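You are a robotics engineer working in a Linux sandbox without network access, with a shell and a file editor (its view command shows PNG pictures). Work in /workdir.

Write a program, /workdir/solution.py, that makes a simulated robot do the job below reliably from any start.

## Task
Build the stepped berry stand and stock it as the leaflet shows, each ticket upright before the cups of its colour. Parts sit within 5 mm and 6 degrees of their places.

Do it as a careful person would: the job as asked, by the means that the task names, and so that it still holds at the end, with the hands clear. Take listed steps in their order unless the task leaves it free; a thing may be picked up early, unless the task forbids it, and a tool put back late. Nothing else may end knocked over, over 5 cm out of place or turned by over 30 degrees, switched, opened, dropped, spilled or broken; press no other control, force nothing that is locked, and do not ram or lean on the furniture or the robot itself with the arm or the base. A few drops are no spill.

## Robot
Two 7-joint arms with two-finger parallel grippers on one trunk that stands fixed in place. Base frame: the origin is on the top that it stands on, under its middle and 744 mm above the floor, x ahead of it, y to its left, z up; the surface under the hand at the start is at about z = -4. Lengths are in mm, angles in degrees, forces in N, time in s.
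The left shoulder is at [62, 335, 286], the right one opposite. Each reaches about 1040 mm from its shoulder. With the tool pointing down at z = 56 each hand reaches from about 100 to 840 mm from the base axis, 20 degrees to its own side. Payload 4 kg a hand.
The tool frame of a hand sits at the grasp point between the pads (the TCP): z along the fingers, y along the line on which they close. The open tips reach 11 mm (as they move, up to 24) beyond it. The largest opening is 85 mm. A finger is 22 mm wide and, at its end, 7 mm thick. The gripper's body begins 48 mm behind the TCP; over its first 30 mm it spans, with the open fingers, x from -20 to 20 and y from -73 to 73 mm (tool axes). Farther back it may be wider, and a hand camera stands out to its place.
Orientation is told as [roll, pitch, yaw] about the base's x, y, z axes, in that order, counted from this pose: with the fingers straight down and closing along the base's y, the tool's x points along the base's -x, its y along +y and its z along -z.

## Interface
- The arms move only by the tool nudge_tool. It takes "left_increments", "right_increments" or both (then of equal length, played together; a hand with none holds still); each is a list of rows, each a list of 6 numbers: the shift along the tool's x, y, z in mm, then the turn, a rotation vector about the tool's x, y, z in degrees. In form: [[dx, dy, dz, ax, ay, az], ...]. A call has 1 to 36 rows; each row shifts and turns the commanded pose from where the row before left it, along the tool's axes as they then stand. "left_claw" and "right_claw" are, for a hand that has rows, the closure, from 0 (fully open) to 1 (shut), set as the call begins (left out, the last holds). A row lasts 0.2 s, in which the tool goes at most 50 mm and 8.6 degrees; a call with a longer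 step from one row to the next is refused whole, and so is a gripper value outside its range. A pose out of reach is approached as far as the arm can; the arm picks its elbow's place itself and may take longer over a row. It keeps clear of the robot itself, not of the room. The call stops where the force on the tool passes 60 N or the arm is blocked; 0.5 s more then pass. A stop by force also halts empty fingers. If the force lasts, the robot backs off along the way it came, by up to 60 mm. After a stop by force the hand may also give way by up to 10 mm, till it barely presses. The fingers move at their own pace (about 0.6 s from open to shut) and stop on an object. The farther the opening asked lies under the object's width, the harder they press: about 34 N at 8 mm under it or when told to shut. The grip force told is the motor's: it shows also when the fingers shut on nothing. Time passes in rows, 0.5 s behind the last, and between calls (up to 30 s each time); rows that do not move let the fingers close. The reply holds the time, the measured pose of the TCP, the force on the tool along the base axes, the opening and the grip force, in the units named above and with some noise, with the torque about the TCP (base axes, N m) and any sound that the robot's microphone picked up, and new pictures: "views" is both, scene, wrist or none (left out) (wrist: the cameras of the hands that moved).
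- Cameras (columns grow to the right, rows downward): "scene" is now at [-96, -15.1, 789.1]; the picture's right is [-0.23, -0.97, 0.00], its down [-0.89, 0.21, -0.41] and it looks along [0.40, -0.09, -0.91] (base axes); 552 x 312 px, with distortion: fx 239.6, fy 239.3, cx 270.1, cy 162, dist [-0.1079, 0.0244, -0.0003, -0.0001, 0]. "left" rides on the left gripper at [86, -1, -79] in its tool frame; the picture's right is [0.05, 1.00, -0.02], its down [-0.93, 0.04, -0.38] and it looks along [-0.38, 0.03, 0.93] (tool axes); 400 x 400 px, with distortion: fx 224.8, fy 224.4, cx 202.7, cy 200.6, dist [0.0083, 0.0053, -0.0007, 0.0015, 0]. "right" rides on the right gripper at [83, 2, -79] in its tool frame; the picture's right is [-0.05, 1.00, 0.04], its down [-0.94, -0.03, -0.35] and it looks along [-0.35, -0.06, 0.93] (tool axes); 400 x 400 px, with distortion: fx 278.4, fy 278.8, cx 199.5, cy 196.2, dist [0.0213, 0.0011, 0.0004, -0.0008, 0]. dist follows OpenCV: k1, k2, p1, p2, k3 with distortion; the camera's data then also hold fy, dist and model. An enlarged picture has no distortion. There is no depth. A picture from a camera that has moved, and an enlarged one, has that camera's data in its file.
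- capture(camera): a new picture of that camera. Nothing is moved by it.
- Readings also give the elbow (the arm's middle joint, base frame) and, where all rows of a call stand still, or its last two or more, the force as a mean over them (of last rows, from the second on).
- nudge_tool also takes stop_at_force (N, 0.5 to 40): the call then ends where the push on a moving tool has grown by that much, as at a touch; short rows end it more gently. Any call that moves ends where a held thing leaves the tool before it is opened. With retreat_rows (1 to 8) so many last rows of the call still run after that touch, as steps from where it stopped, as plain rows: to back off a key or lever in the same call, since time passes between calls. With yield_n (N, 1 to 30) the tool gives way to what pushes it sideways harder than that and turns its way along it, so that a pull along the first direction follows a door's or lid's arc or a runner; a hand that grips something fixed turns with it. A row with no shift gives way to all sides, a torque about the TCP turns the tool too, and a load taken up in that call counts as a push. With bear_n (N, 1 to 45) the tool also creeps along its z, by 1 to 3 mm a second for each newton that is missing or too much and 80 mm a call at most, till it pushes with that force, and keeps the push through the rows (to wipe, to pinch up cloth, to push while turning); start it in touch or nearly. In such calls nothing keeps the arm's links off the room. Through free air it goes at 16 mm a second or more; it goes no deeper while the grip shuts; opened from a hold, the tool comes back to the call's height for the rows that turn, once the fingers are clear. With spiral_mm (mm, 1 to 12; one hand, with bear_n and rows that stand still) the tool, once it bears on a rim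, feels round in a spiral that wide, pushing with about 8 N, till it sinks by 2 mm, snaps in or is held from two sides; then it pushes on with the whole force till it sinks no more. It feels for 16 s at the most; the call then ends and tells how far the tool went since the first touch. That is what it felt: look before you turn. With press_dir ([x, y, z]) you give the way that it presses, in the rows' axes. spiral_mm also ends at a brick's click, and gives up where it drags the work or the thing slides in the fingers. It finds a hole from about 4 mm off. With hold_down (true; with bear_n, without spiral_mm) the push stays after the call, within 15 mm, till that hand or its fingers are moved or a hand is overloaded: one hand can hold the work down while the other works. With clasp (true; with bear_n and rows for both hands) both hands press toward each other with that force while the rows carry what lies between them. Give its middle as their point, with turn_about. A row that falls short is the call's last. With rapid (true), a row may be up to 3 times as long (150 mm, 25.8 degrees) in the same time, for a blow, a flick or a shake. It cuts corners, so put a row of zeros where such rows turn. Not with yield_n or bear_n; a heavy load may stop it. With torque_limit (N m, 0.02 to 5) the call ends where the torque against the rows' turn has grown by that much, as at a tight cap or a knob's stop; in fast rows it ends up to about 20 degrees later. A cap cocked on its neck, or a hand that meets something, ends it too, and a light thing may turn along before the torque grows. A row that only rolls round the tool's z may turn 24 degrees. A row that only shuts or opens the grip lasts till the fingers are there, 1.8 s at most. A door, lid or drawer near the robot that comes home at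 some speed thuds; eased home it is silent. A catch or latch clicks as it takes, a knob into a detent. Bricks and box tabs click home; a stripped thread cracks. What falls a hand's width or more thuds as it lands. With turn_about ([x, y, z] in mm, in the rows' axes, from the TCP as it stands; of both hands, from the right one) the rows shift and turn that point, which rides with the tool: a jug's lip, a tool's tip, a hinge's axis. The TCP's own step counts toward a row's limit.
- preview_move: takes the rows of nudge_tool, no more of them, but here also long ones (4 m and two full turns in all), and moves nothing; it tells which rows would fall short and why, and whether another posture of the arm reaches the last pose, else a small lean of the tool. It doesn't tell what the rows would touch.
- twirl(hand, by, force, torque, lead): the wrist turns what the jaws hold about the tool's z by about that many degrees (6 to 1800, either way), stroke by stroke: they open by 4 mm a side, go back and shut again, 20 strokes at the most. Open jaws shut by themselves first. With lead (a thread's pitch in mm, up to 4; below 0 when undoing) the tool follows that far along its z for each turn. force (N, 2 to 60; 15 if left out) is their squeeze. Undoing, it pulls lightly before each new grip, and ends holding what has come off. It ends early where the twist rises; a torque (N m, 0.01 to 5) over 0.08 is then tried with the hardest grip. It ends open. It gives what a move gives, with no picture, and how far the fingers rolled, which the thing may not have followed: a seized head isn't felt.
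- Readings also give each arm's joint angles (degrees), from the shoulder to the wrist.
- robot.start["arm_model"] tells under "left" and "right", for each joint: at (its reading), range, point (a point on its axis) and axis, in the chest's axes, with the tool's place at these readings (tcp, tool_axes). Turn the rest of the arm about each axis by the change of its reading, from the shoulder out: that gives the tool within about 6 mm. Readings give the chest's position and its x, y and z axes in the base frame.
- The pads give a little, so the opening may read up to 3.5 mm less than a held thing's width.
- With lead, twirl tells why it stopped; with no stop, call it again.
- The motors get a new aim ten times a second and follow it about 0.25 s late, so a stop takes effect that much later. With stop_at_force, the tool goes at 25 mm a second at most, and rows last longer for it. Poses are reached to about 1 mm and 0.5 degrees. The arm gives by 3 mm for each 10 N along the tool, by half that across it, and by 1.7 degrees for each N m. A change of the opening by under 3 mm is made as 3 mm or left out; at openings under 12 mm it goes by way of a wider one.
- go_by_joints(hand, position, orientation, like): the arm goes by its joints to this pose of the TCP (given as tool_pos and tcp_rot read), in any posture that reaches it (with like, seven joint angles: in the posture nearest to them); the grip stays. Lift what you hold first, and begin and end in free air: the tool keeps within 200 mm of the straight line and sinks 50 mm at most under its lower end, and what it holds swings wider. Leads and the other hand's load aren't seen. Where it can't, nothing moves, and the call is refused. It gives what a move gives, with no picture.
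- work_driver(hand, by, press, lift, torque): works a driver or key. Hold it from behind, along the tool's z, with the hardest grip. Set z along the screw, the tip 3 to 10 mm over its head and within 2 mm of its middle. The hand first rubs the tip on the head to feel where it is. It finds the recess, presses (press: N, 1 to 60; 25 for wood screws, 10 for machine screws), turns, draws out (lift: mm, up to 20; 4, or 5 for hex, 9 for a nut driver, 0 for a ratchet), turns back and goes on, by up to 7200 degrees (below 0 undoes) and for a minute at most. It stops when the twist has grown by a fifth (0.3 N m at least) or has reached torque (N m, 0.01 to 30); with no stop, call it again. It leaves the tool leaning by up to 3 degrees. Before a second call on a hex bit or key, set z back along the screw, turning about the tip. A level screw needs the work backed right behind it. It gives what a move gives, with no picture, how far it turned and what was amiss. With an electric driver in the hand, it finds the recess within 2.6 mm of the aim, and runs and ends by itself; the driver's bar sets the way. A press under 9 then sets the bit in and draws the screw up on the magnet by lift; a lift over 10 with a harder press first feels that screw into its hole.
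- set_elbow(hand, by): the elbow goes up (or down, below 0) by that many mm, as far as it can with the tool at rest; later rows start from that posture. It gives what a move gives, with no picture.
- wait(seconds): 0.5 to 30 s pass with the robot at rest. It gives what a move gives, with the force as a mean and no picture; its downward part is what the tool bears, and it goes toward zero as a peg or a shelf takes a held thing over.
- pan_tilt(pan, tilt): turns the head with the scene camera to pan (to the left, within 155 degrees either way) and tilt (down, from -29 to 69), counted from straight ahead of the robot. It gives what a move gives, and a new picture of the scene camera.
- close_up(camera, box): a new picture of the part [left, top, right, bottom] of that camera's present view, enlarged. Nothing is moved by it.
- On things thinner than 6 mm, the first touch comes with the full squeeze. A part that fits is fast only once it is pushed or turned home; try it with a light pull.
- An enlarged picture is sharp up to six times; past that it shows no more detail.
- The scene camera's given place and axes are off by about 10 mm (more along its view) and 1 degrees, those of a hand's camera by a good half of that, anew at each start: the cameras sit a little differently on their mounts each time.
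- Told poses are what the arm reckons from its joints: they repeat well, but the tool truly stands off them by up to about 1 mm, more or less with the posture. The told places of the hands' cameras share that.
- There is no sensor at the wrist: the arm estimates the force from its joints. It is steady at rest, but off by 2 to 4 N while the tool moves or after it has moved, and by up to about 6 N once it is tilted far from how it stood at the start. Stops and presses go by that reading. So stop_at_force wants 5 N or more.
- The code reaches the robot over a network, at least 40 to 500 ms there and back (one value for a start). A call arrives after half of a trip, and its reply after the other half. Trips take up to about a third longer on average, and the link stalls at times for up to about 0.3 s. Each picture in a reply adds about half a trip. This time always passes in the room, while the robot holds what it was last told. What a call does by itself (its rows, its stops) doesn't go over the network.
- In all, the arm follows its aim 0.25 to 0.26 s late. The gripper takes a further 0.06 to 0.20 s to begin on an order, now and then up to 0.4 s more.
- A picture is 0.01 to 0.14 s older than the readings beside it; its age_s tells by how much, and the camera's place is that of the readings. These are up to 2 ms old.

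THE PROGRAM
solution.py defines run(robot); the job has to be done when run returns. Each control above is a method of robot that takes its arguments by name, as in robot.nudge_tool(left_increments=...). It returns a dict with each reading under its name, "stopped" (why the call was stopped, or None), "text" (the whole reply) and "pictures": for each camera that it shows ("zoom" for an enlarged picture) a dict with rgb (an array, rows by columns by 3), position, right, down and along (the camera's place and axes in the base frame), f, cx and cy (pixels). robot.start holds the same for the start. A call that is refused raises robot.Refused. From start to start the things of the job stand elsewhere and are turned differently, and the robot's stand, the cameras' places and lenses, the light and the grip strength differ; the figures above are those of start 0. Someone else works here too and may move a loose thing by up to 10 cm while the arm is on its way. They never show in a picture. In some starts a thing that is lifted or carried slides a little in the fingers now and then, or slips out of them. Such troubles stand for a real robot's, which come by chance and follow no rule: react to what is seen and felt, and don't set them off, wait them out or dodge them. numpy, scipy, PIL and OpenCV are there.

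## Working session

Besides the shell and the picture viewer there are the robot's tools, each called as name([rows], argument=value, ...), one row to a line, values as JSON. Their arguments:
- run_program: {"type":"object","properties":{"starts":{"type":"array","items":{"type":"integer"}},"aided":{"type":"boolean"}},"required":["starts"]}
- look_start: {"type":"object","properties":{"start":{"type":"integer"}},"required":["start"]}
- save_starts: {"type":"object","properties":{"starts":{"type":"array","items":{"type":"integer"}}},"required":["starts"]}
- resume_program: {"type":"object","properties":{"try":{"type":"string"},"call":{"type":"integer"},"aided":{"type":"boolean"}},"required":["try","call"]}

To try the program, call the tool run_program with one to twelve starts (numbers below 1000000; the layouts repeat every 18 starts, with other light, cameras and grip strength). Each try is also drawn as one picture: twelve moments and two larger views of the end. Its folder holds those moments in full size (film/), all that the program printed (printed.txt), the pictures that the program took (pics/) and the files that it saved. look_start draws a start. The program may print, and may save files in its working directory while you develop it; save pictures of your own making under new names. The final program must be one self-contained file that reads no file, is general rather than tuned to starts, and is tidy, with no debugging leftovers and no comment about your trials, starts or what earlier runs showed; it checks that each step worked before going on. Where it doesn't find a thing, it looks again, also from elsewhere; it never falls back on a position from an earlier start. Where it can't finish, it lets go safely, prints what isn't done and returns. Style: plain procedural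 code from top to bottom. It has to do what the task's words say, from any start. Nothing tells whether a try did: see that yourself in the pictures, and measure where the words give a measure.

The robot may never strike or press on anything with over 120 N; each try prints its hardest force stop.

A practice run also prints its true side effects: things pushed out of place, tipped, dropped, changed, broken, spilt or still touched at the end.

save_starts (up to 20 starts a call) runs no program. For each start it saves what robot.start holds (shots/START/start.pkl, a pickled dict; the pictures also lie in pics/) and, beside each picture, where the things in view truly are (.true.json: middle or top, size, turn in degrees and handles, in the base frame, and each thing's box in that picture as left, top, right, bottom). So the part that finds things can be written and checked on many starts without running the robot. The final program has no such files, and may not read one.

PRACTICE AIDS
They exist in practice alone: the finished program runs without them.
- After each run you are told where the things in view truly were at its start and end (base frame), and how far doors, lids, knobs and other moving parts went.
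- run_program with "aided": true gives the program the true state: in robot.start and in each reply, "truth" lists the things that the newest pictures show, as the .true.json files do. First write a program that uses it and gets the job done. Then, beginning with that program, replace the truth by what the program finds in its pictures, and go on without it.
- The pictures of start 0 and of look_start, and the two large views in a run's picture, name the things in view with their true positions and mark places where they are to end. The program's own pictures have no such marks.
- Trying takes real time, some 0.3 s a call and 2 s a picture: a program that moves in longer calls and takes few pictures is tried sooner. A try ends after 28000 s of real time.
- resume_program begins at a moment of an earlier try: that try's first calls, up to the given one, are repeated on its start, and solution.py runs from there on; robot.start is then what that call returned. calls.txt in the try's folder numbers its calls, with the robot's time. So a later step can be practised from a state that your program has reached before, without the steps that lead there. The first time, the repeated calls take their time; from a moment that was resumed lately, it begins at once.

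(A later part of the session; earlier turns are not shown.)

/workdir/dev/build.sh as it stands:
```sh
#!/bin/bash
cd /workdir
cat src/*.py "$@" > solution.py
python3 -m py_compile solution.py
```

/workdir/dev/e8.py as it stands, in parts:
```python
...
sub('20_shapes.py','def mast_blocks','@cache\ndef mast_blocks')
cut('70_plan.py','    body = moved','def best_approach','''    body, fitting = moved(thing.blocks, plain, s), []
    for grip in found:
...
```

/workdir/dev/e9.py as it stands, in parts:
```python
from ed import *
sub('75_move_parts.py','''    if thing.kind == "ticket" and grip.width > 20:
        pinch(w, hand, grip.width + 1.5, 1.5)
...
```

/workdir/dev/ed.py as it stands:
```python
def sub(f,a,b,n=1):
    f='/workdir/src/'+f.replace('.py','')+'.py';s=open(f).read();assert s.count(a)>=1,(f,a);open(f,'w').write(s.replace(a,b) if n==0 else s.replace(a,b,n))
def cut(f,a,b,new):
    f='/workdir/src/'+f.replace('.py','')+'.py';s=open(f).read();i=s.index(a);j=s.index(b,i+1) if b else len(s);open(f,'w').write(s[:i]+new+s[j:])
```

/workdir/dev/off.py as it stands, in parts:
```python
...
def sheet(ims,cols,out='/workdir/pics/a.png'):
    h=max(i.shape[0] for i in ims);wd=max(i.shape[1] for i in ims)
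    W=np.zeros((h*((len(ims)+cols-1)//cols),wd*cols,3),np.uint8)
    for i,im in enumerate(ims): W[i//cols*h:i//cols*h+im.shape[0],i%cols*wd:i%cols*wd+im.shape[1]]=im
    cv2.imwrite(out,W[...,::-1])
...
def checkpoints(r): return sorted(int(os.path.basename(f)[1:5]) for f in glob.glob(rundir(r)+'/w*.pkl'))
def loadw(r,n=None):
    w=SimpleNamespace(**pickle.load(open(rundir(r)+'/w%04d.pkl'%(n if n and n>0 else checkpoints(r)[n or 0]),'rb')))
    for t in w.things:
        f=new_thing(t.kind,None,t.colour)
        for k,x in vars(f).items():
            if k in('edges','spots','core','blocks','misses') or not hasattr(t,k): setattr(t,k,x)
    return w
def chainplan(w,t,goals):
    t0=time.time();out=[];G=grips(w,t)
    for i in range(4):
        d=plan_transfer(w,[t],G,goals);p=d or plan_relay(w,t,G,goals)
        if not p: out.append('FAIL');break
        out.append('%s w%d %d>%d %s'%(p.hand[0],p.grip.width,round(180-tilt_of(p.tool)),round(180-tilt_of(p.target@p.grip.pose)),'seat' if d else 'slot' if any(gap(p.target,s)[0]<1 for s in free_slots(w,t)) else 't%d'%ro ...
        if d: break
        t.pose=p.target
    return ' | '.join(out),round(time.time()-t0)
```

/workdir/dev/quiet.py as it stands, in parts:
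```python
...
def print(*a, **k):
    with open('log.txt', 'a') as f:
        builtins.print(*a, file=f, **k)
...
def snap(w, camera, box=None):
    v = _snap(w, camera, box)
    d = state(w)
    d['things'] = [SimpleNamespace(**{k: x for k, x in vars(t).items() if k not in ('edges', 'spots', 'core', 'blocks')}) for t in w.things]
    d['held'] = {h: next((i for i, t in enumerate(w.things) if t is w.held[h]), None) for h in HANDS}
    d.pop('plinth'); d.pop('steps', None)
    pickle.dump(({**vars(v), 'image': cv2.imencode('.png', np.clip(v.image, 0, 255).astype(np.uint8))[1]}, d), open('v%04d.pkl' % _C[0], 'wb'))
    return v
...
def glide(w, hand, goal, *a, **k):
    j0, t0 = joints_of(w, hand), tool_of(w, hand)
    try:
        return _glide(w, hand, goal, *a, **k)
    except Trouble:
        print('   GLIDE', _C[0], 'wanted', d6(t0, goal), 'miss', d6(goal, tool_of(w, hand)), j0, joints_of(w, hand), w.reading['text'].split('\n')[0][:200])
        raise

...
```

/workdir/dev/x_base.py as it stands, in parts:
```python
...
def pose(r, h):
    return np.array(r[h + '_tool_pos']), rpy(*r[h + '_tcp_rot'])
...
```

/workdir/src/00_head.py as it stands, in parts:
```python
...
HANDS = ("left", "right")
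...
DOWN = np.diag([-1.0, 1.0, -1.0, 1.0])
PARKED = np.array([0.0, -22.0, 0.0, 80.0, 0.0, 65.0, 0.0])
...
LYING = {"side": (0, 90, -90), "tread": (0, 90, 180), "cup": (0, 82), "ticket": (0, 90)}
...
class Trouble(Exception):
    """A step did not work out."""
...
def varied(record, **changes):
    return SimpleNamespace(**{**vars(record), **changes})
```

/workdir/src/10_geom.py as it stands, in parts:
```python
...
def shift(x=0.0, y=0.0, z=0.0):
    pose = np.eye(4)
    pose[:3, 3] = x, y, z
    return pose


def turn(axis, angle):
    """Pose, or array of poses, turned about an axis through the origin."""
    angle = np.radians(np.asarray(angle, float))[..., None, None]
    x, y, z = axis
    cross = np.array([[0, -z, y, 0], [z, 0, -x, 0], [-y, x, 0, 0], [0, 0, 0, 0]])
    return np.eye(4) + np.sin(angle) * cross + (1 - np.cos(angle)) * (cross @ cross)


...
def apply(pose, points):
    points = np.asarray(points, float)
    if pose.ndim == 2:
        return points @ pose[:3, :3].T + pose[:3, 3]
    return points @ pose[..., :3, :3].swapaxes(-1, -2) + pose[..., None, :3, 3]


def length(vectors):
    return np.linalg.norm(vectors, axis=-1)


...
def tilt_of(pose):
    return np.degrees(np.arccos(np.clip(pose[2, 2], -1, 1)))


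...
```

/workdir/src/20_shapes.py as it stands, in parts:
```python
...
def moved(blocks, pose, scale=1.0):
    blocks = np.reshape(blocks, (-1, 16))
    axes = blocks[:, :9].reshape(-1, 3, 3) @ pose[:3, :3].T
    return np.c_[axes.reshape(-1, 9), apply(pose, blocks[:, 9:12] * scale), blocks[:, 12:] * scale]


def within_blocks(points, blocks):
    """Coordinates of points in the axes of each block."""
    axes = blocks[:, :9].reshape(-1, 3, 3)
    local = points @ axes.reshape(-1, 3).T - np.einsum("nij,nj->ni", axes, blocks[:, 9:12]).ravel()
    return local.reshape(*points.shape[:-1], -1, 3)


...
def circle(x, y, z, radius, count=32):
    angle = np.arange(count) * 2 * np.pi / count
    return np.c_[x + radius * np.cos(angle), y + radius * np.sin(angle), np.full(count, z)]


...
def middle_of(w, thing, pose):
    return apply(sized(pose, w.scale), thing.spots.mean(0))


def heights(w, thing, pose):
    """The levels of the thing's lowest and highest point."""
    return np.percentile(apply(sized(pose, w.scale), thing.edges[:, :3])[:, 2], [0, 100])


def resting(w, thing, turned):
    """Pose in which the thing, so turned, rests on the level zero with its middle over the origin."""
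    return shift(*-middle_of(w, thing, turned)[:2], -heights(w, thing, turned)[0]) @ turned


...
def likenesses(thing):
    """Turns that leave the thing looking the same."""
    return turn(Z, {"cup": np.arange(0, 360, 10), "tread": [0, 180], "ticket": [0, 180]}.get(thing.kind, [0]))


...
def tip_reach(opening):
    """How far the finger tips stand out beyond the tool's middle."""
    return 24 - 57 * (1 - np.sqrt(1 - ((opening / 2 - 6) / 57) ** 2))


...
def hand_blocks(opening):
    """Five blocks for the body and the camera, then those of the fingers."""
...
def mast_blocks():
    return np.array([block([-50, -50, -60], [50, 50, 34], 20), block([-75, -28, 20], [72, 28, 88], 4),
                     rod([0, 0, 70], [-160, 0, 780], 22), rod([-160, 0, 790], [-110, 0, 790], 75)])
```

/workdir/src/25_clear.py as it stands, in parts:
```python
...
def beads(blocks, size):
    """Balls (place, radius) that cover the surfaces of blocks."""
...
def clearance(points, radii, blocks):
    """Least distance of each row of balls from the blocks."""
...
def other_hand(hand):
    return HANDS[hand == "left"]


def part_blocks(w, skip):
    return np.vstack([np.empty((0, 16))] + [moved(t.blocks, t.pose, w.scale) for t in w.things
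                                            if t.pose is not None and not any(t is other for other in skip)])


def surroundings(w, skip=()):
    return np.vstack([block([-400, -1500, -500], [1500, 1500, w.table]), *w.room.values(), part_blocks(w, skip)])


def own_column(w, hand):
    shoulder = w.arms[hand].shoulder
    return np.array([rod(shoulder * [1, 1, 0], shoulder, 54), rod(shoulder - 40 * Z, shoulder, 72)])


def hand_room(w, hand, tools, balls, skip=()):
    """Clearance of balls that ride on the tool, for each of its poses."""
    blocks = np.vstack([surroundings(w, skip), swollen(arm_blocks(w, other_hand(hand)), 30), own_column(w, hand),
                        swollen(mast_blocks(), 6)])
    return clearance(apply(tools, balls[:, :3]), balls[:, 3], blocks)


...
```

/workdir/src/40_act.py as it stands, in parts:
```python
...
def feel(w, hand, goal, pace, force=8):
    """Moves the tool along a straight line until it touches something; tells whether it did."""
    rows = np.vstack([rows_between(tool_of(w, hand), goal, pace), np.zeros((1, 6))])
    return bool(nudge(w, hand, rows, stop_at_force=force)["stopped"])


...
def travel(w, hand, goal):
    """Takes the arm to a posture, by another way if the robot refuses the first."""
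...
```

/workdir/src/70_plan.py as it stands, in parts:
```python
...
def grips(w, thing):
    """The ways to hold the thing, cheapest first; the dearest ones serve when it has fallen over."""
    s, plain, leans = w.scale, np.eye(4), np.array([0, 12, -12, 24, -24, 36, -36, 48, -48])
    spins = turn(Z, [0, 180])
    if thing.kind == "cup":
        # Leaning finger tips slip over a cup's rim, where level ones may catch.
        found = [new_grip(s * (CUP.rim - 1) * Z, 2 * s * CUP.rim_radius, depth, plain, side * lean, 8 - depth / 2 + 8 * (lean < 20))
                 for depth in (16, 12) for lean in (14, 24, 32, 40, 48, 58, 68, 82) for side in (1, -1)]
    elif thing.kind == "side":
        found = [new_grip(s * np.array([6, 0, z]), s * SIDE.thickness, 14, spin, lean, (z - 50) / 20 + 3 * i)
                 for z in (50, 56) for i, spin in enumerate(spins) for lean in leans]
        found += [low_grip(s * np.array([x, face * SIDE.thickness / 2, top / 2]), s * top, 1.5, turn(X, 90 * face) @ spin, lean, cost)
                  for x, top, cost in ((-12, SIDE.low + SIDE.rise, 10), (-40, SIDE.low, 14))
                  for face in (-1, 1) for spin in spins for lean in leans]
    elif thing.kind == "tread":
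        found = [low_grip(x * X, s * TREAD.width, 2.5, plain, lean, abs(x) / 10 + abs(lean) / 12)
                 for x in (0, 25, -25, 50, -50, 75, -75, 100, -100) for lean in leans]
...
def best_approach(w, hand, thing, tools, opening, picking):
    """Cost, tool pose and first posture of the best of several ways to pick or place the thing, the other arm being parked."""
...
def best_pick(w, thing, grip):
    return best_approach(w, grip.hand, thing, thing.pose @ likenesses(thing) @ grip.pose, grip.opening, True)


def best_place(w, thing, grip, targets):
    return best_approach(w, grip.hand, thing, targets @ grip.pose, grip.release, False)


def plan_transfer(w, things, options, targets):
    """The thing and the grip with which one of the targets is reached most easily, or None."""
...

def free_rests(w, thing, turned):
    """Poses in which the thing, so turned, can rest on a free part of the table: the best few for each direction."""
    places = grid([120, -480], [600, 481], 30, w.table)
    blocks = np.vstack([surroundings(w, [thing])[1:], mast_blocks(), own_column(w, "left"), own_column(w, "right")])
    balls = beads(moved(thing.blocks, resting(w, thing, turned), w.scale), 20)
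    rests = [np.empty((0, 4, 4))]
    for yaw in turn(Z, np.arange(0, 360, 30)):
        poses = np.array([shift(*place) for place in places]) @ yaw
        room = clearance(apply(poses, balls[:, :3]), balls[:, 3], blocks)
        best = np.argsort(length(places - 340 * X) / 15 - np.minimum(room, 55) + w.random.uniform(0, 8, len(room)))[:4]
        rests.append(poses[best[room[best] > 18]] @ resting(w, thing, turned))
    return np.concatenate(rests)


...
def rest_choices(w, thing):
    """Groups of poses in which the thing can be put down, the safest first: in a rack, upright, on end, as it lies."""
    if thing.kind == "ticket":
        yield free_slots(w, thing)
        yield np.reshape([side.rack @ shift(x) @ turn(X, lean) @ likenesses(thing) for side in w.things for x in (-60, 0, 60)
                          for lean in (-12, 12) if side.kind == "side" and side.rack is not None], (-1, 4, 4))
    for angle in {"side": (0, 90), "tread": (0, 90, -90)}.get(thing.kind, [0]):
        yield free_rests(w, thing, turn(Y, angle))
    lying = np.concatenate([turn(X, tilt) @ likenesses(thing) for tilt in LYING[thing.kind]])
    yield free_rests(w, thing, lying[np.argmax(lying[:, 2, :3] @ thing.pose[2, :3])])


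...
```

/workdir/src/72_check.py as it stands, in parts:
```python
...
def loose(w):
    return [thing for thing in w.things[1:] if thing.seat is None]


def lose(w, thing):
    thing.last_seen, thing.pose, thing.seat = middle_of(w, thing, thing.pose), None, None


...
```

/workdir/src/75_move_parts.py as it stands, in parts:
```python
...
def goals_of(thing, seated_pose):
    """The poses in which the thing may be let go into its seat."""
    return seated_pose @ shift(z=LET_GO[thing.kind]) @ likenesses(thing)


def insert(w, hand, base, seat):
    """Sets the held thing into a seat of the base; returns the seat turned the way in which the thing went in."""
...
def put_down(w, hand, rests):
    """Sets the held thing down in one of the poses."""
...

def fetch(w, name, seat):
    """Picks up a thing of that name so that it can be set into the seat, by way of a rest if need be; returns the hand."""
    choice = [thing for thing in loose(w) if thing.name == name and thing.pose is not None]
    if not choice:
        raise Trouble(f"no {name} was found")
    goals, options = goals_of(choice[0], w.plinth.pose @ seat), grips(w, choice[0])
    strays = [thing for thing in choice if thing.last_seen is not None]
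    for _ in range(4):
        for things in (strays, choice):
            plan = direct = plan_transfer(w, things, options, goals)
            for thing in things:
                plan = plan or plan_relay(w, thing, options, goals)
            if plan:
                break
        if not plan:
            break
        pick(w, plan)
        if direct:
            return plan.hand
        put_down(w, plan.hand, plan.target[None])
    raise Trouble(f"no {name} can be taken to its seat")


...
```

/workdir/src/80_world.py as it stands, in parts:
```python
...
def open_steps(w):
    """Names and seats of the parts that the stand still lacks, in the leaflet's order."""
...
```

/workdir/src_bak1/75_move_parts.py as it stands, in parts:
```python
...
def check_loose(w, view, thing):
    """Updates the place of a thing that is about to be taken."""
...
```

View /workdir/runs/043_start79/film.png

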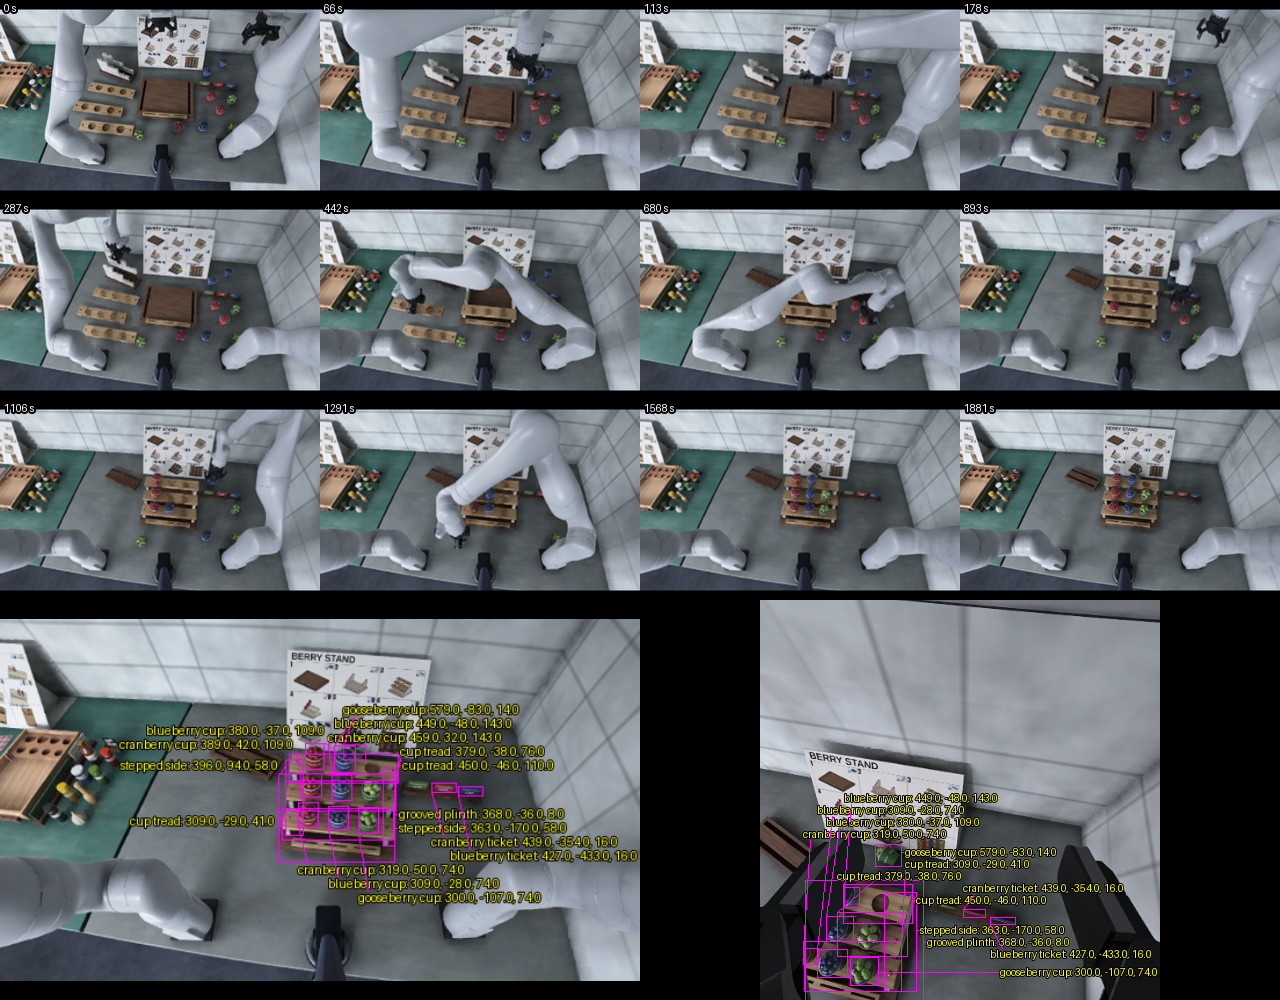

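```bash
cd /workdir; grep -n "w.room" src/*.py | cut -c1-220; cat > /tmp/p.py <<'EOF'
import sys; sys.path.insert(0,'dev')
from off import *
for r in ('043_start79','035_start73'):
    w=loadw(r,-1)
    for t in loose(w):
        if t.pose is not None and tilt_of(t.pose)>20:
            print(r,t.name, {k:np.round(clearance(middle_of(w,t,t.pose)[None,None],0,np.atleast_2d(b)))[0] for k,b in w.room.items()})
            for g in grips(w,t):
                if g.hand=='left' or g.opening>58 or g.cost-5-(180-tilt_of(g.pose))**2/256>1: continue
                tools=t.pose@likenesses(t)@g.pose; tools=tools[np.argsort(np.abs(tools[:,2,1])+tools[:,2,2])[:1]]
                balls=beads(hand_blocks(g.opening),6)
                above=apply(tools,balls[:,:3])[...,2]-balls[:,3]-w.table
                P=np.concatenate([tools,tools@shift(z=-50),tools@shift(z=-100),shift(z=75)@tools])
                c=lambda b:round(clearance(apply(P,balls[:,:3]),balls[:,3],np.atleast_2d(b)).min())
                print(round(np.degrees(np.arctan2(-g.pose[0,2],-g.pose[2,2]))),'tilt',round(180-tilt_of(tools[0])),'above',round(above.min(),1),round(above[:,balls[:,2]<-20].min(),1),{k:c(b) for k,b in w.room.items()},'parts',c(part_blocks(w,[t])),'mast',c(mast_blocks()))
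EOF
python3 /tmp/p.py
```

```text
src/25_clear.py:47:    return np.vstack([block([-400, -1500, -500], [1500, 1500, w.table]), *w.room.values(), part_blocks(w, skip)])
src/50_find.py:181:    w.room.update(leaflet=swollen(plain.room["leaflet"], 6), walls=moved(
src/50_find.py:194:    return places[~hidden(places, eye_of(w, view), w.room["leaflet"], -6)]
src/50_find.py:215:            thing.rack, w.room[id(thing)] = pose, moved(rack, pose, w.scale)
src/60_survey.py:70:    points = points[~hidden(points, eye_of(w, view), w.room["leaflet"], 0)]
src/60_survey.py:114:    w.room = {"unseen": block([-400, -1500, 0], [1500, 1500, 130])}
src/60_survey.py:139:            del w.room["unseen"]
043_start79 green cup {'leaflet': np.float64(34.0), 'walls': np.float64(200.0), 140540097638368: np.float64(200.0), 140540097735520: np.float64(200.0), 140540097738256: np.float64(200.0), 140540097738640: np.float64(200.0), 140540097639904: np.float64(200.0)}
035_start73 red cup {'leaflet': np.float64(200.0), 'walls': np.float64(200.0), 140413888407024: np.float64(200.0), 140413861572576: np.float64(200.0), 140413861646240: np.float64(200.0), 140413861571568: np.float64(200.0), 140413861699136: np.float64(200.0)}
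24 tilt 58 above -17.5 -17.5 {'leaflet': 200, 'walls': 200, 140413888407024: 200, 140413861572576: 200, 140413861646240: 200, 140413861571568: 200, 140413861699136: 200} parts -13 mast -15
-24 tilt 58 above 6.7 21.1 {'leaflet': 200, 'walls': 200, 140413888407024: 200, 140413861572576: 200, 140413861646240: 200, 140413861571568: 200, 140413861699136: 200} parts -13 mast -15
32 tilt 50 above 0.6 0.6 {'leaflet': 200, 'walls': 200, 140413888407024: 200, 140413861572576: 200, 140413861646240: 200, 140413861571568: 200, 140413861699136: 200} parts -14 mast -18
-32 tilt 50 above 6.0 25.6 {'leaflet': 200, 'walls': 200, 140413888407024: 200, 140413861572576: 200, 140413861646240: 200, 140413861571568: 200, 140413861699136: 200} parts -14 mast -18
40 tilt 42 above 5.6 19.0 {'leaflet': 200, 'walls': 200, 140413888407024: 200, 140413861572576: 200, 140413861646240: 200, 140413861571568: 200, 140413861699136: 200} parts -9 mast -19
-40 tilt 42 above 5.6 30.0 {'leaflet': 200, 'walls': 200, 140413888407024: 200, 140413861572576: 200, 140413861646240: 200, 140413861571568: 200, 140413861699136: 200} parts 2 mast -19
48 tilt 34 above 5.5 34.0 {'leaflet': 200, 'walls': 200, 140413888407024: 200, 140413861572576: 200, 140413861646240: 200, 140413861571568: 200, 140413861699136: 200} parts -9 mast -20
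-48 tilt 34 above 5.5 34.0 {'leaflet': 200, 'walls': 200, 140413888407024: 200, 140413861572576: 200, 140413861646240: 200, 140413861571568: 200, 140413861699136: 200} parts 13 mast -20
58 tilt 24 above 5.7 38.6 {'leaflet': 200, 'walls': 200, 140413888407024: 200, 140413861572576: 200, 140413861646240: 200, 140413861571568: 200, 140413861699136: 200} parts 9 mast -23
-58 tilt 24 above 5.7 38.6 {'leaflet': 200, 'walls': 200, 140413888407024: 200, 140413861572576: 200, 140413861646240: 200, 140413861571568: 200, 140413861699136: 200} parts 29 mast -23
68 tilt 14 above 6.3 42.6 {'leaflet': 200, 'walls': 200, 140413888407024: 200, 140413861572576: 200, 140413861646240: 200, 140413861571568: 200, 140413861699136: 200} parts 24 mast -25
-68 tilt 14 above 6.3 42.6 {'leaflet': 200, 'walls': 200, 140413888407024: 200, 140413861572576: 200, 140413861646240: 200, 140413861571568: 200, 140413861699136: 200} parts 42 mast -25
82 tilt 0 above 7.7 46.6 {'leaflet': 200, 'walls': 200, 140413888407024: 200, 140413861572576: 200, 140413861646240: 200, 140413861571568: 200, 140413861699136: 200} parts 28 mast -27
-82 tilt 0 above 7.7 46.6 {'leaflet': 200, 'walls': 200, 140413888407024: 200, 140413861572576: 200, 140413861646240: 200, 140413861571568: 200, 140413861699136: 200} parts 63 mast -27
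```

```bash
cd /workdir && for d in runs/*; do [ -f $d/log.txt ] || continue; n=$(grep -cE "^(side|tread|(red|blue|green) (cup|ticket)) (left|right) cost" $d/log.txt); [ $n -ge 8 ] || continue; echo "$(basename $d | sed 's/_start/:/') n=$n $(grep -oE "the (side|tread|[a-z]+ (cup|ticket)) slipped|T [a-z]+ cup slip" $d/log.txt | sed 's/the //; s/ slipped//' | tr '\n' ',')"; done | tr '\n' ';'
```

```text
010:2 n=17 ;011:1 n=8 ;011:6 n=8 ;019:0 n=17 ;019:1 n=8 red cup,red cup,;019:5 n=8 ;020:1 n=12 ;020:11 n=17 ;020:12 n=17 ;020:3 n=11 ;020:7 n=12 ;020:8 n=15 tread,tread,;021:10 n=18 ;021:13 n=11 ;021:14 n=16 tread,red cup,;021:16 n=17 ;021:17 n=17 ;021:2 n=17 ;021:5 n=17 ;021:7 n=18 ;021:8 n=16 tread,;021:9 n=17 ;023:13 n=18 ;023:14 n=17 ;023:15 n=27 green ticket,;023:4 n=17 ;023:5 n=17 ;023:8 n=17 ;033:15 n=9 green ticket,;035:72 n=18 ;035:73 n=12 red cup,;035:74 n=18 ;035:75 n=10 ;035:78 n=22 green ticket,;035:79 n=18 ;043:73 n=17 ;043:75 n=17 ;043:78 n=27 ;043:79 n=16 green cup,;043:81 n=19 ;043:82 n=20 ;052:1 n=123 ;052:104 n=65 ;052:79 n=49 ;052:82 n=78 ;056:1 n=42 ;056:104 n=27 ;056:78 n=36 ;056:82 n=33 ;057:110 n=19 tread,;057:114 n=17 ;057:115 n=23 tread,blue ticket,;057:117 n=32 ;057:119 n=18 ;057:120 n=17 ;057:124 n=22 ;057:125 n=20 tread,;058:104 n=18 ;058:117 n=21 ;058:119 n=20 ;058:124 n=20 ;058:125 n=22 ;058:79 n=21 ;060:1 n=27 ;060:125 n=29 T red cup slip,;060:79 n=29 ;060:82 n=28 ;
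```

```bash
cd /workdir && sed -n '/^def heights/,/^def find_upright/p' src/50_find.py | head -120; grep -n "^def " src/50_find.py src/60_survey.py src/10_geom.py src/20_shapes.py src/30_see.py | cut -d: -f3 | sed 's/def //' | tr '\n' ' '
```

```text
grid(low, high, step, level) open_to(w, view, points) table_colour(w, view) balanced(w, view) pixels_per_mm(w, view) paint_map(w, view, paint) outline_scores(matrix, eye, image, edges, places, reach) search(w, view, thing, places, turns, step, count, least) refine(w, views, thing, pose, spread, reaches, axes=np.eye(4)) painted(w, view, thing, pose) settle(w, views, thing, start, spread, axes=np.eye(4)) best_match(w, views, thing, starts, spread) locate(w, view, thing, spread, axes=np.eye(4)) find_and_size(w, view, thing, low, high, turns) table_edge(w, view, frame, outward, across, sense) find_room(w, view) free_places(w, view, step, around) search_steps(thing) find_upright(w, view, thing, around=None) unexplained(w, view, paint) fallen_poses(w, view, thing, around, tilts, levels) match_fallen(w, views, thing, around) lettering_up(w, view, ticket, pose) find_missing(w, view) look_at(w, hand, point, distance, spin=None, lean=0.0) close_views(w, point, distance, stances) plinth_views(w, hand) calibrate(w, views) patrol(w, view, near) find_parts(w, view) read_leaflet(w) measure_strength(w, hand) begin_afresh(w) survey(w) shift(x=0.0, y=0.0, z=0.0) turn(axis, angle) twist(values) rotation_vector(pose) inverse(pose) apply(pose, points) length(vectors) unit(vectors) wrap(angle) bearing(x, y) yaw_of(pose) tilt_of(pose) gap(a, b) between(a, b, share) chain(arm, joints) read_arm(start, hand) follow(arm, joints, poses, rounds=3) postures(arm, poses, swivels) joint_room(arm, joints) block(low, high, rounding=0.0) rod(a, b, radius) moved(blocks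, pose, scale=1.0) within_blocks(points, blocks) oblong(x, y, z, size_x, size_y) circle(x, y, z, radius, count=32) edge(a, b, inner, outer, tint, spacing) moved_edges(edges, pose, scale=1.0) solid_edges(low, high, tint, spacing, parts="low high wall") ring_edges(ring, tint, spacing) plinth_shape() side_shape() tread_shape() ticket_shape(tint) slot_shape() cup_shape(tint) leaflet_shape() new_thing(kind, pose=None, colour=None) sized(pose, scale) middle_of(w, thing, pose) heights(w, thing, pose) resting(w, thing, turned) lies_flat(thing, pose) likenesses(thing) misfit(thing, pose, target) tip_reach(opening) hand_blocks(opening) arm_blocks(w, hand) mast_blocks() lens(view, correction) lens_of(w, view) eye_of(w, view) project(matrix, points) on_level(w, view, pixels, level) in_picture(view, pixels, border=3) sample(image, pixels) hidden(points, eye, blocks, margin) visible_edges(w, view, thing, pose) edge_pixels(matrix, edges) find_steps(view, pixels, inward, tints, reach) fit(sights, matrices, spread, reaches, guess=0.0) 
```

```bash
cd /workdir && sed -n '/^def free_places/,$p' src/50_find.py; sed -n '/^def new_thing/,/^def tip_reach/p' src/20_shapes.py; sed -n '/^def cup_shape/,/^def leaflet/p' src/20_shapes.py
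```

```text
def free_places(w, view, step, around):
    """Points of the table that the view shows; around is a point and a radius, or None."""
    places = apply(w.top.frame, grid(w.top.low, w.top.high, step, 0)) * [1, 1, 0] + w.table * Z
    if around:
        places = places[length(places[:, :2] - around[0][:2]) < around[1]]
    places = places[in_picture(view, project(lens_of(w, view), places))]
    return places[~hidden(places, eye_of(w, view), w.room["leaflet"], -6)]


def search_steps(thing):
    """How finely a thing is sought, in place and in angle."""
    return {"plinth": (10, 4), "side": (7, 6), "tread": (7, 4), "ticket": (4, 9), "cup": (3, 15)}[thing.kind]


def find_upright(w, view, thing, around=None):
    """Looks for a loose thing that stands as it was laid out."""
    step, angle = search_steps(thing)
    places = free_places(w, view, step, around) + RACK.floor * Z * bool(thing.sunk)
    places = places[clearance(places[:, None] + 8 * Z, 0.0, part_blocks(w, [thing])) > 14]
    turns = turn(Z, np.arange(0, 360 / len(likenesses(thing)), angle))
    starts = search(w, view, thing, places, turns, step, 4, 0.6 if thing.colour else 0.7)
    pose, trust = best_match(w, [view], thing, starts, [step, step, 0.5, 0.1, 0.1, 5])
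    print(" ", thing.name, round(trust, 2), end="")  # DEV
    if trust > FOUND[thing.kind]:
        thing.pose = pose
        if thing.sunk:
            rack = block([-112, -22, -4], [112, 22, 16]) if thing.kind == "side" else swollen(new_thing("slot").blocks, 1)
            thing.rack, w.room[id(thing)] = pose, moved(rack, pose, w.scale)
    return trust > FOUND[thing.kind]


def unexplained(w, view, paint):
    """The view with the paint of the known parts faded."""
    mask = paint_map(w, view, paint).copy()
    for thing in w.things[1:]:
        if thing.pose is not None and thing.paint == paint:
            pixels = project(lens_of(w, view) @ sized(thing.pose, w.scale), thing.edges[:, :3])
            if np.abs(pixels).max() < 9999:
                cv2.fillConvexPoly(mask, cv2.convexHull(pixels.astype(np.int32)), 0.4)
    return varied(view, maps={paint: mask})


def fallen_poses(w, view, thing, around, tilts, levels):
    """For each tilt and each height above the table, the poses in which the thing matches the view best."""
    step, angle = search_steps(thing)
    places, yaws = free_places(w, view, step, around), turn(Z, np.arange(0, 360, angle))
    return [pose for tilt in tilts for level in levels
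            for pose in search(w, view, thing, places + level * Z, yaws @ resting(w, thing, turn(X, tilt)), step, 2, 0.55)]


def match_fallen(w, views, thing, around):
    """Pose and trust of a thing that may lie anyhow; the bare table is the likeliest place."""
    views = [unexplained(w, views[0], thing.paint)] + views[1:]
    starts = fallen_poses(w, views[0], thing, around, LYING[thing.kind], [0])
    level = best_match(w, views, thing, starts, ON_TABLE)
    if level[1] > 0.9:
        return level
    starts += fallen_poses(w, views[0], thing, around, LYING[thing.kind], [22, 50, 80, 110])
    starts += fallen_poses(w, views[0], thing, around, LEANING[thing.kind], [0, 30, 70])
    free = best_match(w, views, thing, starts, ANYHOW)
    if free[1] <= level[1] + 0.06:
        return level
    if level[0] is not None and np.abs(heights(w, thing, free[0]) - heights(w, thing, level[0])).max() < 5:
        return level[0], free[1]
    return free


def lettering_up(w, view, ticket, pose):
    """The ticket's pose with its top where the name is, which is printed wider than the price."""
    poses = pose, pose @ shift(z=TICKET.height * w.scale) @ turn(Y, 180)
    points = np.array([[sign * x, 0, z] for sign in (-1, 1) for x in range(15, 24) for z in range(28, 33)])
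    return max(poses, key=lambda way: sample(view.image, project(lens_of(w, view) @ sized(way, w.scale), points)).min(1).mean())


def find_missing(w, view):
    given_up = set()
    for thing in w.things:
        if thing.pose is None and thing.name not in given_up and not find_upright(w, view, thing):
            given_up.add(thing.name)
    return sorted(given_up)


def new_thing(kind, pose=None, colour=None):
    """A thing has edges to fit, spots that show its paint, a core that hides its own edges and blocks to keep clear of."""
    shape, paint = {"plinth": (plinth_shape, "wood"), "side": (side_shape, "white"), "tread": (tread_shape, "wood"),
                    "ticket": (ticket_shape, colour), "cup": (cup_shape, colour), "slot": (slot_shape, "wood"),
                    "leaflet": (leaflet_shape, "white")}[kind]
    edges, core, spots = shape(COLOURS[colour]) if colour else shape()
    blocks = np.array([rod(8 * Z, (CUP.rim + 1) * Z, CUP.rim_radius)]) if kind == "cup" else core
    return SimpleNamespace(kind=kind, colour=colour, name=f"{colour or ''} {kind}".strip(), pose=pose, edges=edges,
                           spots=spots, paint=paint, core=core, blocks=blocks, seat=None, rack=None, last_seen=None,
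                           anchor=pose, misses=dict.fromkeys(HANDS, 0), snags=[], sunk=RACK.depth * (kind in ("side", "ticket")))


def sized(pose, scale):
    return pose @ np.diag([scale, scale, scale, 1.0])


def middle_of(w, thing, pose):
    return apply(sized(pose, w.scale), thing.spots.mean(0))


def heights(w, thing, pose):
    """The levels of the thing's lowest and highest point."""
    return np.percentile(apply(sized(pose, w.scale), thing.edges[:, :3])[:, 2], [0, 100])


def resting(w, thing, turned):
    """Pose in which the thing, so turned, rests on the level zero with its middle over the origin."""
    return shift(*-middle_of(w, thing, turned)[:2], -heights(w, thing, turned)[0]) @ turned


def lies_flat(thing, pose):
    return thing.kind in THIN and abs(pose[2, 1]) > 0.8


def likenesses(thing):
    """Turns that leave the thing looking the same."""
    return turn(Z, {"cup": np.arange(0, 360, 10), "tread": [0, 180], "ticket": [0, 180]}.get(thing.kind, [0]))


def misfit(thing, pose, target):
    """Distance and angle of a thing from the target, its likenesses allowed for."""
    distance, angle = min(gap(pose, target @ likeness) for likeness in likenesses(thing))
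    return distance, tilt_of(inverse(target) @ pose) if thing.kind == "cup" else angle


# ---------------------------------------------------------------- shape of the robot

def tip_reach(opening):
def cup_shape(tint):
    c = CUP
    collar = circle(0, 0, c.neck, c.rim_radius, 48)
    edges = [solid_edges(circle(0, 0, 0, c.foot_radius), circle(0, 0, c.neck, c.neck_radius), tint, 3, "low wall"),
             solid_edges(collar, circle(0, 0, c.rim, c.rim_radius, 48), BRIGHT, 8, "low high"),
             ring_edges(circle(0, 0, c.rim, c.mouth_radius, 48), -BRIGHT, 8)]
    spots = np.vstack([circle(0, 0, z, radius, 8) for z, radius in ((2, 15), (25, 18), (49, 18), (58, 9))])
    return np.vstack(edges), np.array([block([-14, -14, c.rim], [14, 14, 0.93 * c.height])]), spots


def leaflet_shape():
```

```bash
cd /workdir && cat > dev/fall.py <<'EOF'
import sys; sys.path.insert(0,'/workdir/dev')
from off import *
RUNS=['057_start%d'%s for s in (110,114,115,119,120,124,125)]+['043_start%d'%s for s in (73,75,81,82)]+['035_start72']
def case(seed,kind):
    R=np.random.default_rng(seed)
    while True:
        r=RUNS[R.integers(len(RUNS))]; n=R.choice(checkpoints(r)); w=loadw(r,n); st=open_steps(w)
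        if st and kind in st[0][0] and not any(w.held.values()) and all(t.pose is not None for t in w.things): break
    name,seat=st[0]; t=[t for t in loose(w) if t.name==name][0]; t.snags=[]; t.sunk=0; home=t.pose
    B=np.vstack([surroundings(w,[t])[1:],mast_blocks(),own_column(w,'left'),own_column(w,'right')])
    balls=beads(moved(t.blocks,np.eye(4),w.scale),8)
    if kind=='cup': balls=np.array([[0,0,z,np.interp(z,[0,45],[17.4,23.5])] for z in (14,25,35,44)])*w.scale
    cl=lambda P:clearance(apply(P[None],balls[:,:3]),balls[:,3],B)[0]
    while True:
        p=home[:2,3]+((w.plinth.pose@seat)[:2,3]-home[:2,3])*R.uniform(0,1.2)+R.normal(size=2)*60
        P=shift(*p,w.table)@turn(Z,R.uniform(0,360))@resting(w,t,turn(X,82 if kind=='cup' else 90))
        if cl(P)>0.5: break
    touch=False
    if kind=='cup':
        apex=apply(P,-125*Z); s=R.choice([-1,1])
        for _ in range(int(R.exponential(150)/1.5)):
            Q=shift(*apex)@turn(Z,0.5*s)@shift(*-apex)@P
            if cl(Q)<0: touch=True;break
            P=Q
    t.pose=P
    return w,t,goals_of(t,w.plinth.pose@seat),'%s:%d %s %s cl%.0f'%(r[9:],n,np.round(middle_of(w,t,P)[:2]),'T' if touch else '-',cl(P))
if __name__=='__main__':
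    for seed in sys.argv[2:]:
        w,t,goals,txt=case(int(seed),sys.argv[1])
        print(seed,txt,*chainplan(w,t,goals),flush=True)
EOF
seq 0 39 | xargs -n20 -P2 env OMP_NUM_THREADS=1 python3 dev/fall.py cup 2>&1 | sort -n
```

```text
0 82:594 [ 455. -352.] - cl7 r w49 58>24 seat 1
1 124:683 [ 260. -517.] - cl45 r w45 58>24 seat 1
2 82:209 [ 349. -549.] - cl39 r w49 17>68 seat 1
3 82:563 [ 215. -416.] - cl200 r w49 58>24 seat 0
4 82:483 [ 137. -258.] - cl17 FAIL 14
5 124:683 [ 364. -383.] - cl60 l w45 43>40 seat 1
6 124:746 [ 135. -395.] - cl14 FAIL 14
7 72:577 [481. -28.] - cl38 r w48 58>24 seat 0
8 75:210 [ 310. -500.] T cl1 FAIL 17
9 72:207 [468. -14.] - cl18 r w48 34>48 seat 1
10 81:419 [ 459. -137.] T cl1 r w47 20>82 seat 1
11 81:356 [197. -75.] - cl49 r w47 35>48 seat 1
12 125:306 [ 379. -407.] - cl1 l w50 20>82 t0 | r w50 24>24 seat 23
13 73:440 [ 411. -349.] - cl200 r w44 43>40 seat 0
14 73:272 [ 171. -208.] T cl1 FAIL 16
15 72:667 [177. 225.] - cl200 r w48 10>82 seat 1
16 125:458 [ 332. -185.] - cl46 r w50 42>40 seat 0
17 124:746 [ 203. -350.] T cl0 r w45 43>40 seat 1
18 82:405 [ 533. -331.] T cl1 FAIL 25
19 73:304 [183. -24.] T cl0 r w44 51>32 seat 1
20 82:209 [ 384. -688.] - cl5 FAIL 16
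21 119:542 [ 319. -494.] - cl53 r w46 30>58 seat 1
22 119:469 [176. -96.] - cl40 l w46 51>32 seat 1
23 110:751 [ 300. -378.] - cl15 FAIL 15
24 120:228 [186. 116.] - cl4 r w47 43>40 seat 1
25 125:306 [ 507. -489.] - cl56 FAIL 25
26 82:483 [ 238. -187.] T cl1 FAIL 14
27 110:751 [ 390. -315.] - cl25 r w47 43>40 seat 2
28 81:637 [229. -80.] - cl61 l w47 58>24 seat 0
29 73:371 [ 315. -427.] T cl0 FAIL 14
30 81:301 [196. -69.] - cl46 l w47 58>24 seat 1
31 125:552 [221.  98.] T cl1 FAIL 16
32 82:563 [ 170. -258.] - cl45 FAIL 29
33 82:445 [ 592. -170.] T cl1 FAIL 21
34 110:751 [ 302. -247.] T cl1 FAIL 17
35 114:291 [ 224. -313.] - cl200 l w46 51>32 seat 1
36 124:533 [ 518. -356.] T cl1 l w45 24>68 seat 1
37 114:648 [ 123. -112.] - cl3 l w46 30>58 seat 1
38 115:538 [ 398. -319.] T cl0 l w51 20>82 seat 1
39 72:478 [120. -18.] - cl8 FAIL 15
```

```bash
cd /workdir && cat > /tmp/p.py <<'EOF'
import sys; sys.path.insert(0,'dev')
from fall import *
L=lambda g:'%s%d'%(g.hand[0],round(np.degrees(np.arctan2(-g.pose[0,2],-g.pose[2,2]))))
for seed in sys.argv[1:]:
    w,t,goals,txt=case(int(seed),'cup'); G=grips(w,t)
    first=[g for g in G if best_pick(w,t,g)[0]<np.inf]; final=[g for g in G if best_place(w,t,g,goals)[0]<np.inf]
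    print(seed,txt,t.pose[:3,2],'first',sorted({L(g) for g in first}),'final',sorted({L(g) for g in final}))
    for rests in rest_choices(w,t):
        p=first and plan_transfer(w,[t],first,rests); print('   rests',len(rests),bool(p))
EOF
echo 25 32 4 6 23 39 | xargs -n3 -P2 python3 /tmp/p.py
```

```text
6 124:746 [ 135. -395.] - cl14 [-0.96  0.25  0.14] first [] final ['l-14', 'l-24', 'l-32', 'l-40', 'l-48', 'l-58', 'l-68', 'l14', 'l24', 'l32', 'l40', 'l48', 'l58', 'l68', 'r-14', 'r-24', 'r-32', 'r-40', 'r-48', 'r-58', 'r14', 'r24', 'r32', 'r40', 'r48', 'r58']
   rests 48 False
   rests 48 False
23 110:751 [ 300. -378.] - cl15 [-0.95 -0.28  0.14] first [] final ['l-14', 'l-24', 'l-32', 'l-40', 'l-48', 'l-58', 'l-68', 'l14', 'l24', 'l32', 'l40', 'l48', 'l58', 'l68', 'l82', 'r-14', 'r-24', 'r-32', 'r-40', 'r14', 'r24', 'r32', 'r40', 'r48']
   rests 48 False
   rests 48 False
39 72:478 [120. -18.] - cl8 [-0.74  0.65  0.14] first [] final ['l-14', 'l-24', 'l-32', 'l-40', 'l-48', 'l-58', 'l-68', 'l14', 'l24', 'l32', 'l40', 'l48', 'l58', 'l68', 'r-14', 'r-24', 'r-32', 'r-40', 'r-48', 'r-58', 'r-68', 'r14', 'r24', 'r32', 'r40', 'r48', 'r58', 'r68']
   rests 48 False
   rests 48 False
25 125:306 [ 507. -489.] - cl56 [-0.61 -0.78  0.14] first ['r-82'] final ['l-14', 'l-24', 'l-32', 'l-40', 'l-48', 'l-58', 'l-68', 'l14', 'l24', 'l32', 'l40', 'l48', 'l58', 'l68', 'r-14', 'r-24', 'r-32', 'r-40', 'r-48', 'r-58', 'r-68', 'r14', 'r24', 'r32', 'r40', 'r48', 'r58', 'r68']
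   rests 48 False
   rests 48 False
32 82:563 [ 170. -258.] - cl45 [-0.33 -0.93  0.14] first ['l-82'] final ['l-14', 'l-24', 'l-32', 'l-40', 'l-48', 'l-58', 'l-68', 'l14', 'l24', 'l32', 'l40', 'l48', 'l58', 'l68', 'r-14', 'r-24', 'r-32', 'r-40', 'r-48', 'r-58', 'r-68', 'r-82', 'r14', 'r24', 'r32', 'r40', 'r48', 'r58', 'r68', 'r82']
   rests 48 False
   rests 48 False
4 82:483 [ 137. -258.] - cl17 [-0.43 -0.89  0.14] first [] final ['l-14', 'l-24', 'l-32', 'l-40', 'l-48', 'l-58', 'l-68', 'l14', 'l24', 'l32', 'l40', 'l48', 'l58', 'l68', 'l82', 'r-14', 'r-24', 'r-32', 'r-40', 'r14', 'r24', 'r32', 'r40', 'r48']
   rests 48 False
   rests 48 False
```

```bash
cd /workdir && cat > /tmp/e.py <<'EOF'
import sys; sys.path.insert(0,'dev')
from ed import *
sub('70_plan.py','for lean in (14, 24, 32, 40, 48, 58, 68, 82) for','for lean in (14, 24, 32, 40, 48, 58, 68, 82, 100, 118) for')
sub('70_plan.py','''    blocks = np.vstack([surroundings(w, [thing])[1:], mast_blocks(), own_column(w, "left"), own_column(w, "right")])
    balls = beads(moved(thing.blocks, resting(w, thing, turned), w.scale), 20)''','''    blocks, balls = on_table(w, thing), beads(moved(thing.blocks, resting(w, thing, turned), w.scale), 20)''')
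sub('70_plan.py','def free_rests(','''def on_table(w, thing):
    """Blocks for all that stands on the table beside the thing."""
    return np.vstack([surroundings(w, [thing])[1:], mast_blocks(), own_column(w, "left"), own_column(w, "right")])


def free_rests(''')
sub('70_plan.py','''    lying = np.concatenate([turn(X, tilt) @ likenesses(thing) for tilt in LYING[thing.kind]])
    yield free_rests(w, thing, lying[np.argmax(lying[:, 2, :3] @ thing.pose[2, :3])])''','''    if thing.kind == "cup":
        yield np.concatenate([free_rests(w, thing, turn(Y, side * LYING["cup"][1])) for side in (-1, 1)])
    else:
        lying = np.concatenate([turn(X, tilt) @ likenesses(thing) for tilt in LYING[thing.kind]])
        yield free_rests(w, thing, lying[np.argmax(lying[:, 2, :3] @ thing.pose[2, :3])])''')
s=open('src/70_plan.py').read().rstrip('\n')+'''


def plan_shove(w, thing):
    """A stroke with which the shut fingers push a hemmed-in thing toward the open, or None."""
    body, fingers = beads(moved(thing.blocks, thing.pose, w.scale), 8), beads(hand_blocks(0), 6)
    low, high = heights(w, thing, thing.pose)
    middle, blocks = np.r_[middle_of(w, thing, thing.pose)[:2], low + 1 + (high - low) / 8], on_table(w, thing)
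    stances = np.array([shift(z=11 * abs(np.sin(np.radians(lean)))) @ spin @ turn(Y, lean) @ DOWN @ shift(z=-tip_reach(0))
                        for lean in (0, 18, -18, 36, -36) for spin in turn(Z, np.arange(0, 360, 30))])
    distances, best = np.arange(0, 121, 10), None
    for way in turn(Z, np.arange(0, 360, 15))[:, :3, 0]:
        room = clearance(body[:, :3] + distances[:, None, None] * way, body[:, 3], blocks)
        free = np.cumprod(room > min(room[0], 3) - 1.5).astype(bool) & (distances > 20)
        costs = np.where(free, (distances / 6 + length(middle + distances[:, None] * way - 340 * X) / 4 - np.minimum(room, 60)) / 3, np.inf)
        cost, behind = costs.min() + w.random.uniform(0, 3), ((middle - body[:, :3]) @ way + body[:, 3]).max() + 16
        if not cost < (best.cost if best else np.inf):
            continue
        stroke, tools = (distances[costs.argmin()] + 10) * way, shift(*middle - behind * way) @ stances
        for share, skip in ((0, []), (0.33, [thing]), (0.67, [thing]), (1, [thing])):
            tools = tools[hand_room(varied(w, table=w.table - 12), "left", shift(*share * stroke) @ tools, fingers, skip) > 0.5]
        for hand in HANDS if len(tools) else ():
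            effort, tool, joints = best_approach(w, hand, thing, tools, 0, True)
            if tool is not None:
                effort += best_approach(w, hand, thing, shift(*stroke) @ tool[None], 0, True)[0]
            if cost + effort < (best.cost if best else np.inf):
                best = SimpleNamespace(thing=thing, hand=hand, cost=cost + effort, tool=tool, joints=joints, stroke=stroke)
    return best


'''
s=s.replace('''        for share, skip in ((0, []), (0.33, [thing]), (0.67, [thing]), (1, [thing])):
            tools = tools[hand_room(varied(w, table=w.table - 12), "left", shift(*share * stroke) @ tools, fingers, skip) > 0.5]
''','''        for share, shunned in ((0, moved(thing.blocks, thing.pose, w.scale)), *((i / 4, blocks) for i in range(5))):
            tools = tools[clearance(apply(tools, fingers[:, :3]) + share * stroke, fingers[:, 3], shunned) > 1]
''')
open('src/70_plan.py','w').write(s)
sub('75_move_parts.py','put_down(w, plan.hand, plan.target[None])\n','''put_down(w, plan.hand, plan.target @ likenesses(plan.thing))
    for thing in choice if not plan else ():
        plan = not thing.sunk and plan_shove(w, thing)
        if plan:
            shove(w, plan)
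            raise Trouble(f"the {name} had to be pushed into the open")
''')
sub('75_move_parts.py','def fetch(','''def shove(w, plan):
    travel(w, other_hand(plan.hand), PARKED)
    travel(w, plan.hand, plan.joints)
    check_loose(w, snap(w, plan.hand), plan.thing)
    glide(w, plan.hand, plan.tool @ shift(z=-60), 10, 0)
    if not feel(w, plan.hand, plan.tool, 4):
        feel(w, plan.hand, shift(*plan.stroke) @ plan.tool, 4)
    lose(w, plan.thing)


def fetch(''')
EOF
python3 /tmp/e.py; dev/build.sh dev/quiet.py; python3 - <<'EOF'
s=open('/workdir/dev/off.py').read()
s=s.replace("""        if not p: out.append('FAIL');break
""","""        if not p:
            p=plan_shove(w,t)
            if not p: out.append('FAIL');break
            out.append('shove %s %d %s'%(p.hand[0],round(180-tilt_of(p.tool)),np.round(p.stroke[:2]))); t.pose=shift(*p.stroke)@t.pose; continue
""")
open('/workdir/dev/off.py','w').write(s)
EOF
echo 4 6 8 14 18 20 23 25 26 29 31 32 33 34 39 | xargs -n8 -P2 env OMP_NUM_THREADS=1 python3 dev/fall.py cup 2>&1 | sort -n
```

```text
4 82:483 [ 137. -258.] - cl17 r w49 37>36 t82 | l w49 52>32 seat 30
6 124:746 [ 135. -395.] - cl14 r w45 37>36 t82 | l w45 30>58 seat 26
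8 75:210 [ 310. -500.] T cl1 FAIL 18
14 73:272 [ 171. -208.] T cl1 FAIL 17
18 82:405 [ 533. -331.] T cl1 r w49 20>0 t82 | l w49 58>24 seat 27
20 82:209 [ 384. -688.] - cl5 shove r 36 [-39. -10.] | FAIL 30
23 110:751 [ 300. -378.] - cl15 shove r 18 [-40. -69.] | r w47 10>0 t82 | l w47 35>48 seat 53
25 125:306 [ 507. -489.] - cl56 r w50 10>0 t82 | r w50 42>40 seat 28
26 82:483 [ 238. -187.] T cl1 shove l 18 [-23.  87.] | shove l 18 [-10.  39.] | shove l 18 [-34. 126.] | l w49 51>32 seat 50
29 73:371 [ 315. -427.] T cl0 shove r 36 [ -0. -90.] | r w44 50>32 seat 15
31 125:552 [221.  98.] T cl1 shove r 18 [-18. -68.] | l w50 20>0 t82 | r w50 51>32 seat 46
32 82:563 [ 170. -258.] - cl45 l w49 20>0 t82 | l w49 58>24 seat 32
33 82:445 [ 592. -170.] T cl1 FAIL 20
34 110:751 [ 302. -247.] T cl1 shove r 36 [-39. -10.] | l w47 10>82 seat 18
39 72:478 [120. -18.] - cl8 FAIL 15
```

```bash
cd /workdir && cat >> dev/fall.py <<'EOF'
def topview(w,t,R=170,k=1):
    m=middle_of(w,t,t.pose); ys,xs=np.meshgrid(m[1]-np.arange(-R,R,2),m[0]-np.arange(-R,R,2)); im=np.zeros(xs.shape+(3,),np.uint8)
    B=on_table(w,t); T=moved(t.blocks,t.pose,w.scale)
    ins=lambda B,z:(length(np.maximum(np.abs(within_blocks(np.c_[xs.ravel(),ys.ravel(),np.full(xs.size,w.table+z)],B))-B[:,12:15],0))<=B[:,15]).any(1).reshape(xs.shape)
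    for z in (3,10,18,30,50,80,120,180): im[ins(B,z)]=70+z
    im[ins(T,m[2]-w.table)]=(255,0,0)
    e=apply(t.pose,[0,0,55]); cv2.circle(im,(int((m[1]-e[1]+R)/2),int((m[0]-e[0]+R)/2)),2,(255,255,0),-1)
    return cv2.resize(im,None,fx=1.4,fy=1.4)
EOF
cat > /tmp/p.py <<'EOF'
import sys; sys.path.insert(0,'dev')
from fall import *
sheet([topview(*case(int(s),sys.argv[1])[:2]) for s in sys.argv[2:]],5)
EOF
python3 /tmp/p.py cup 8 14 20 33 39
```

```text
(no output)
```

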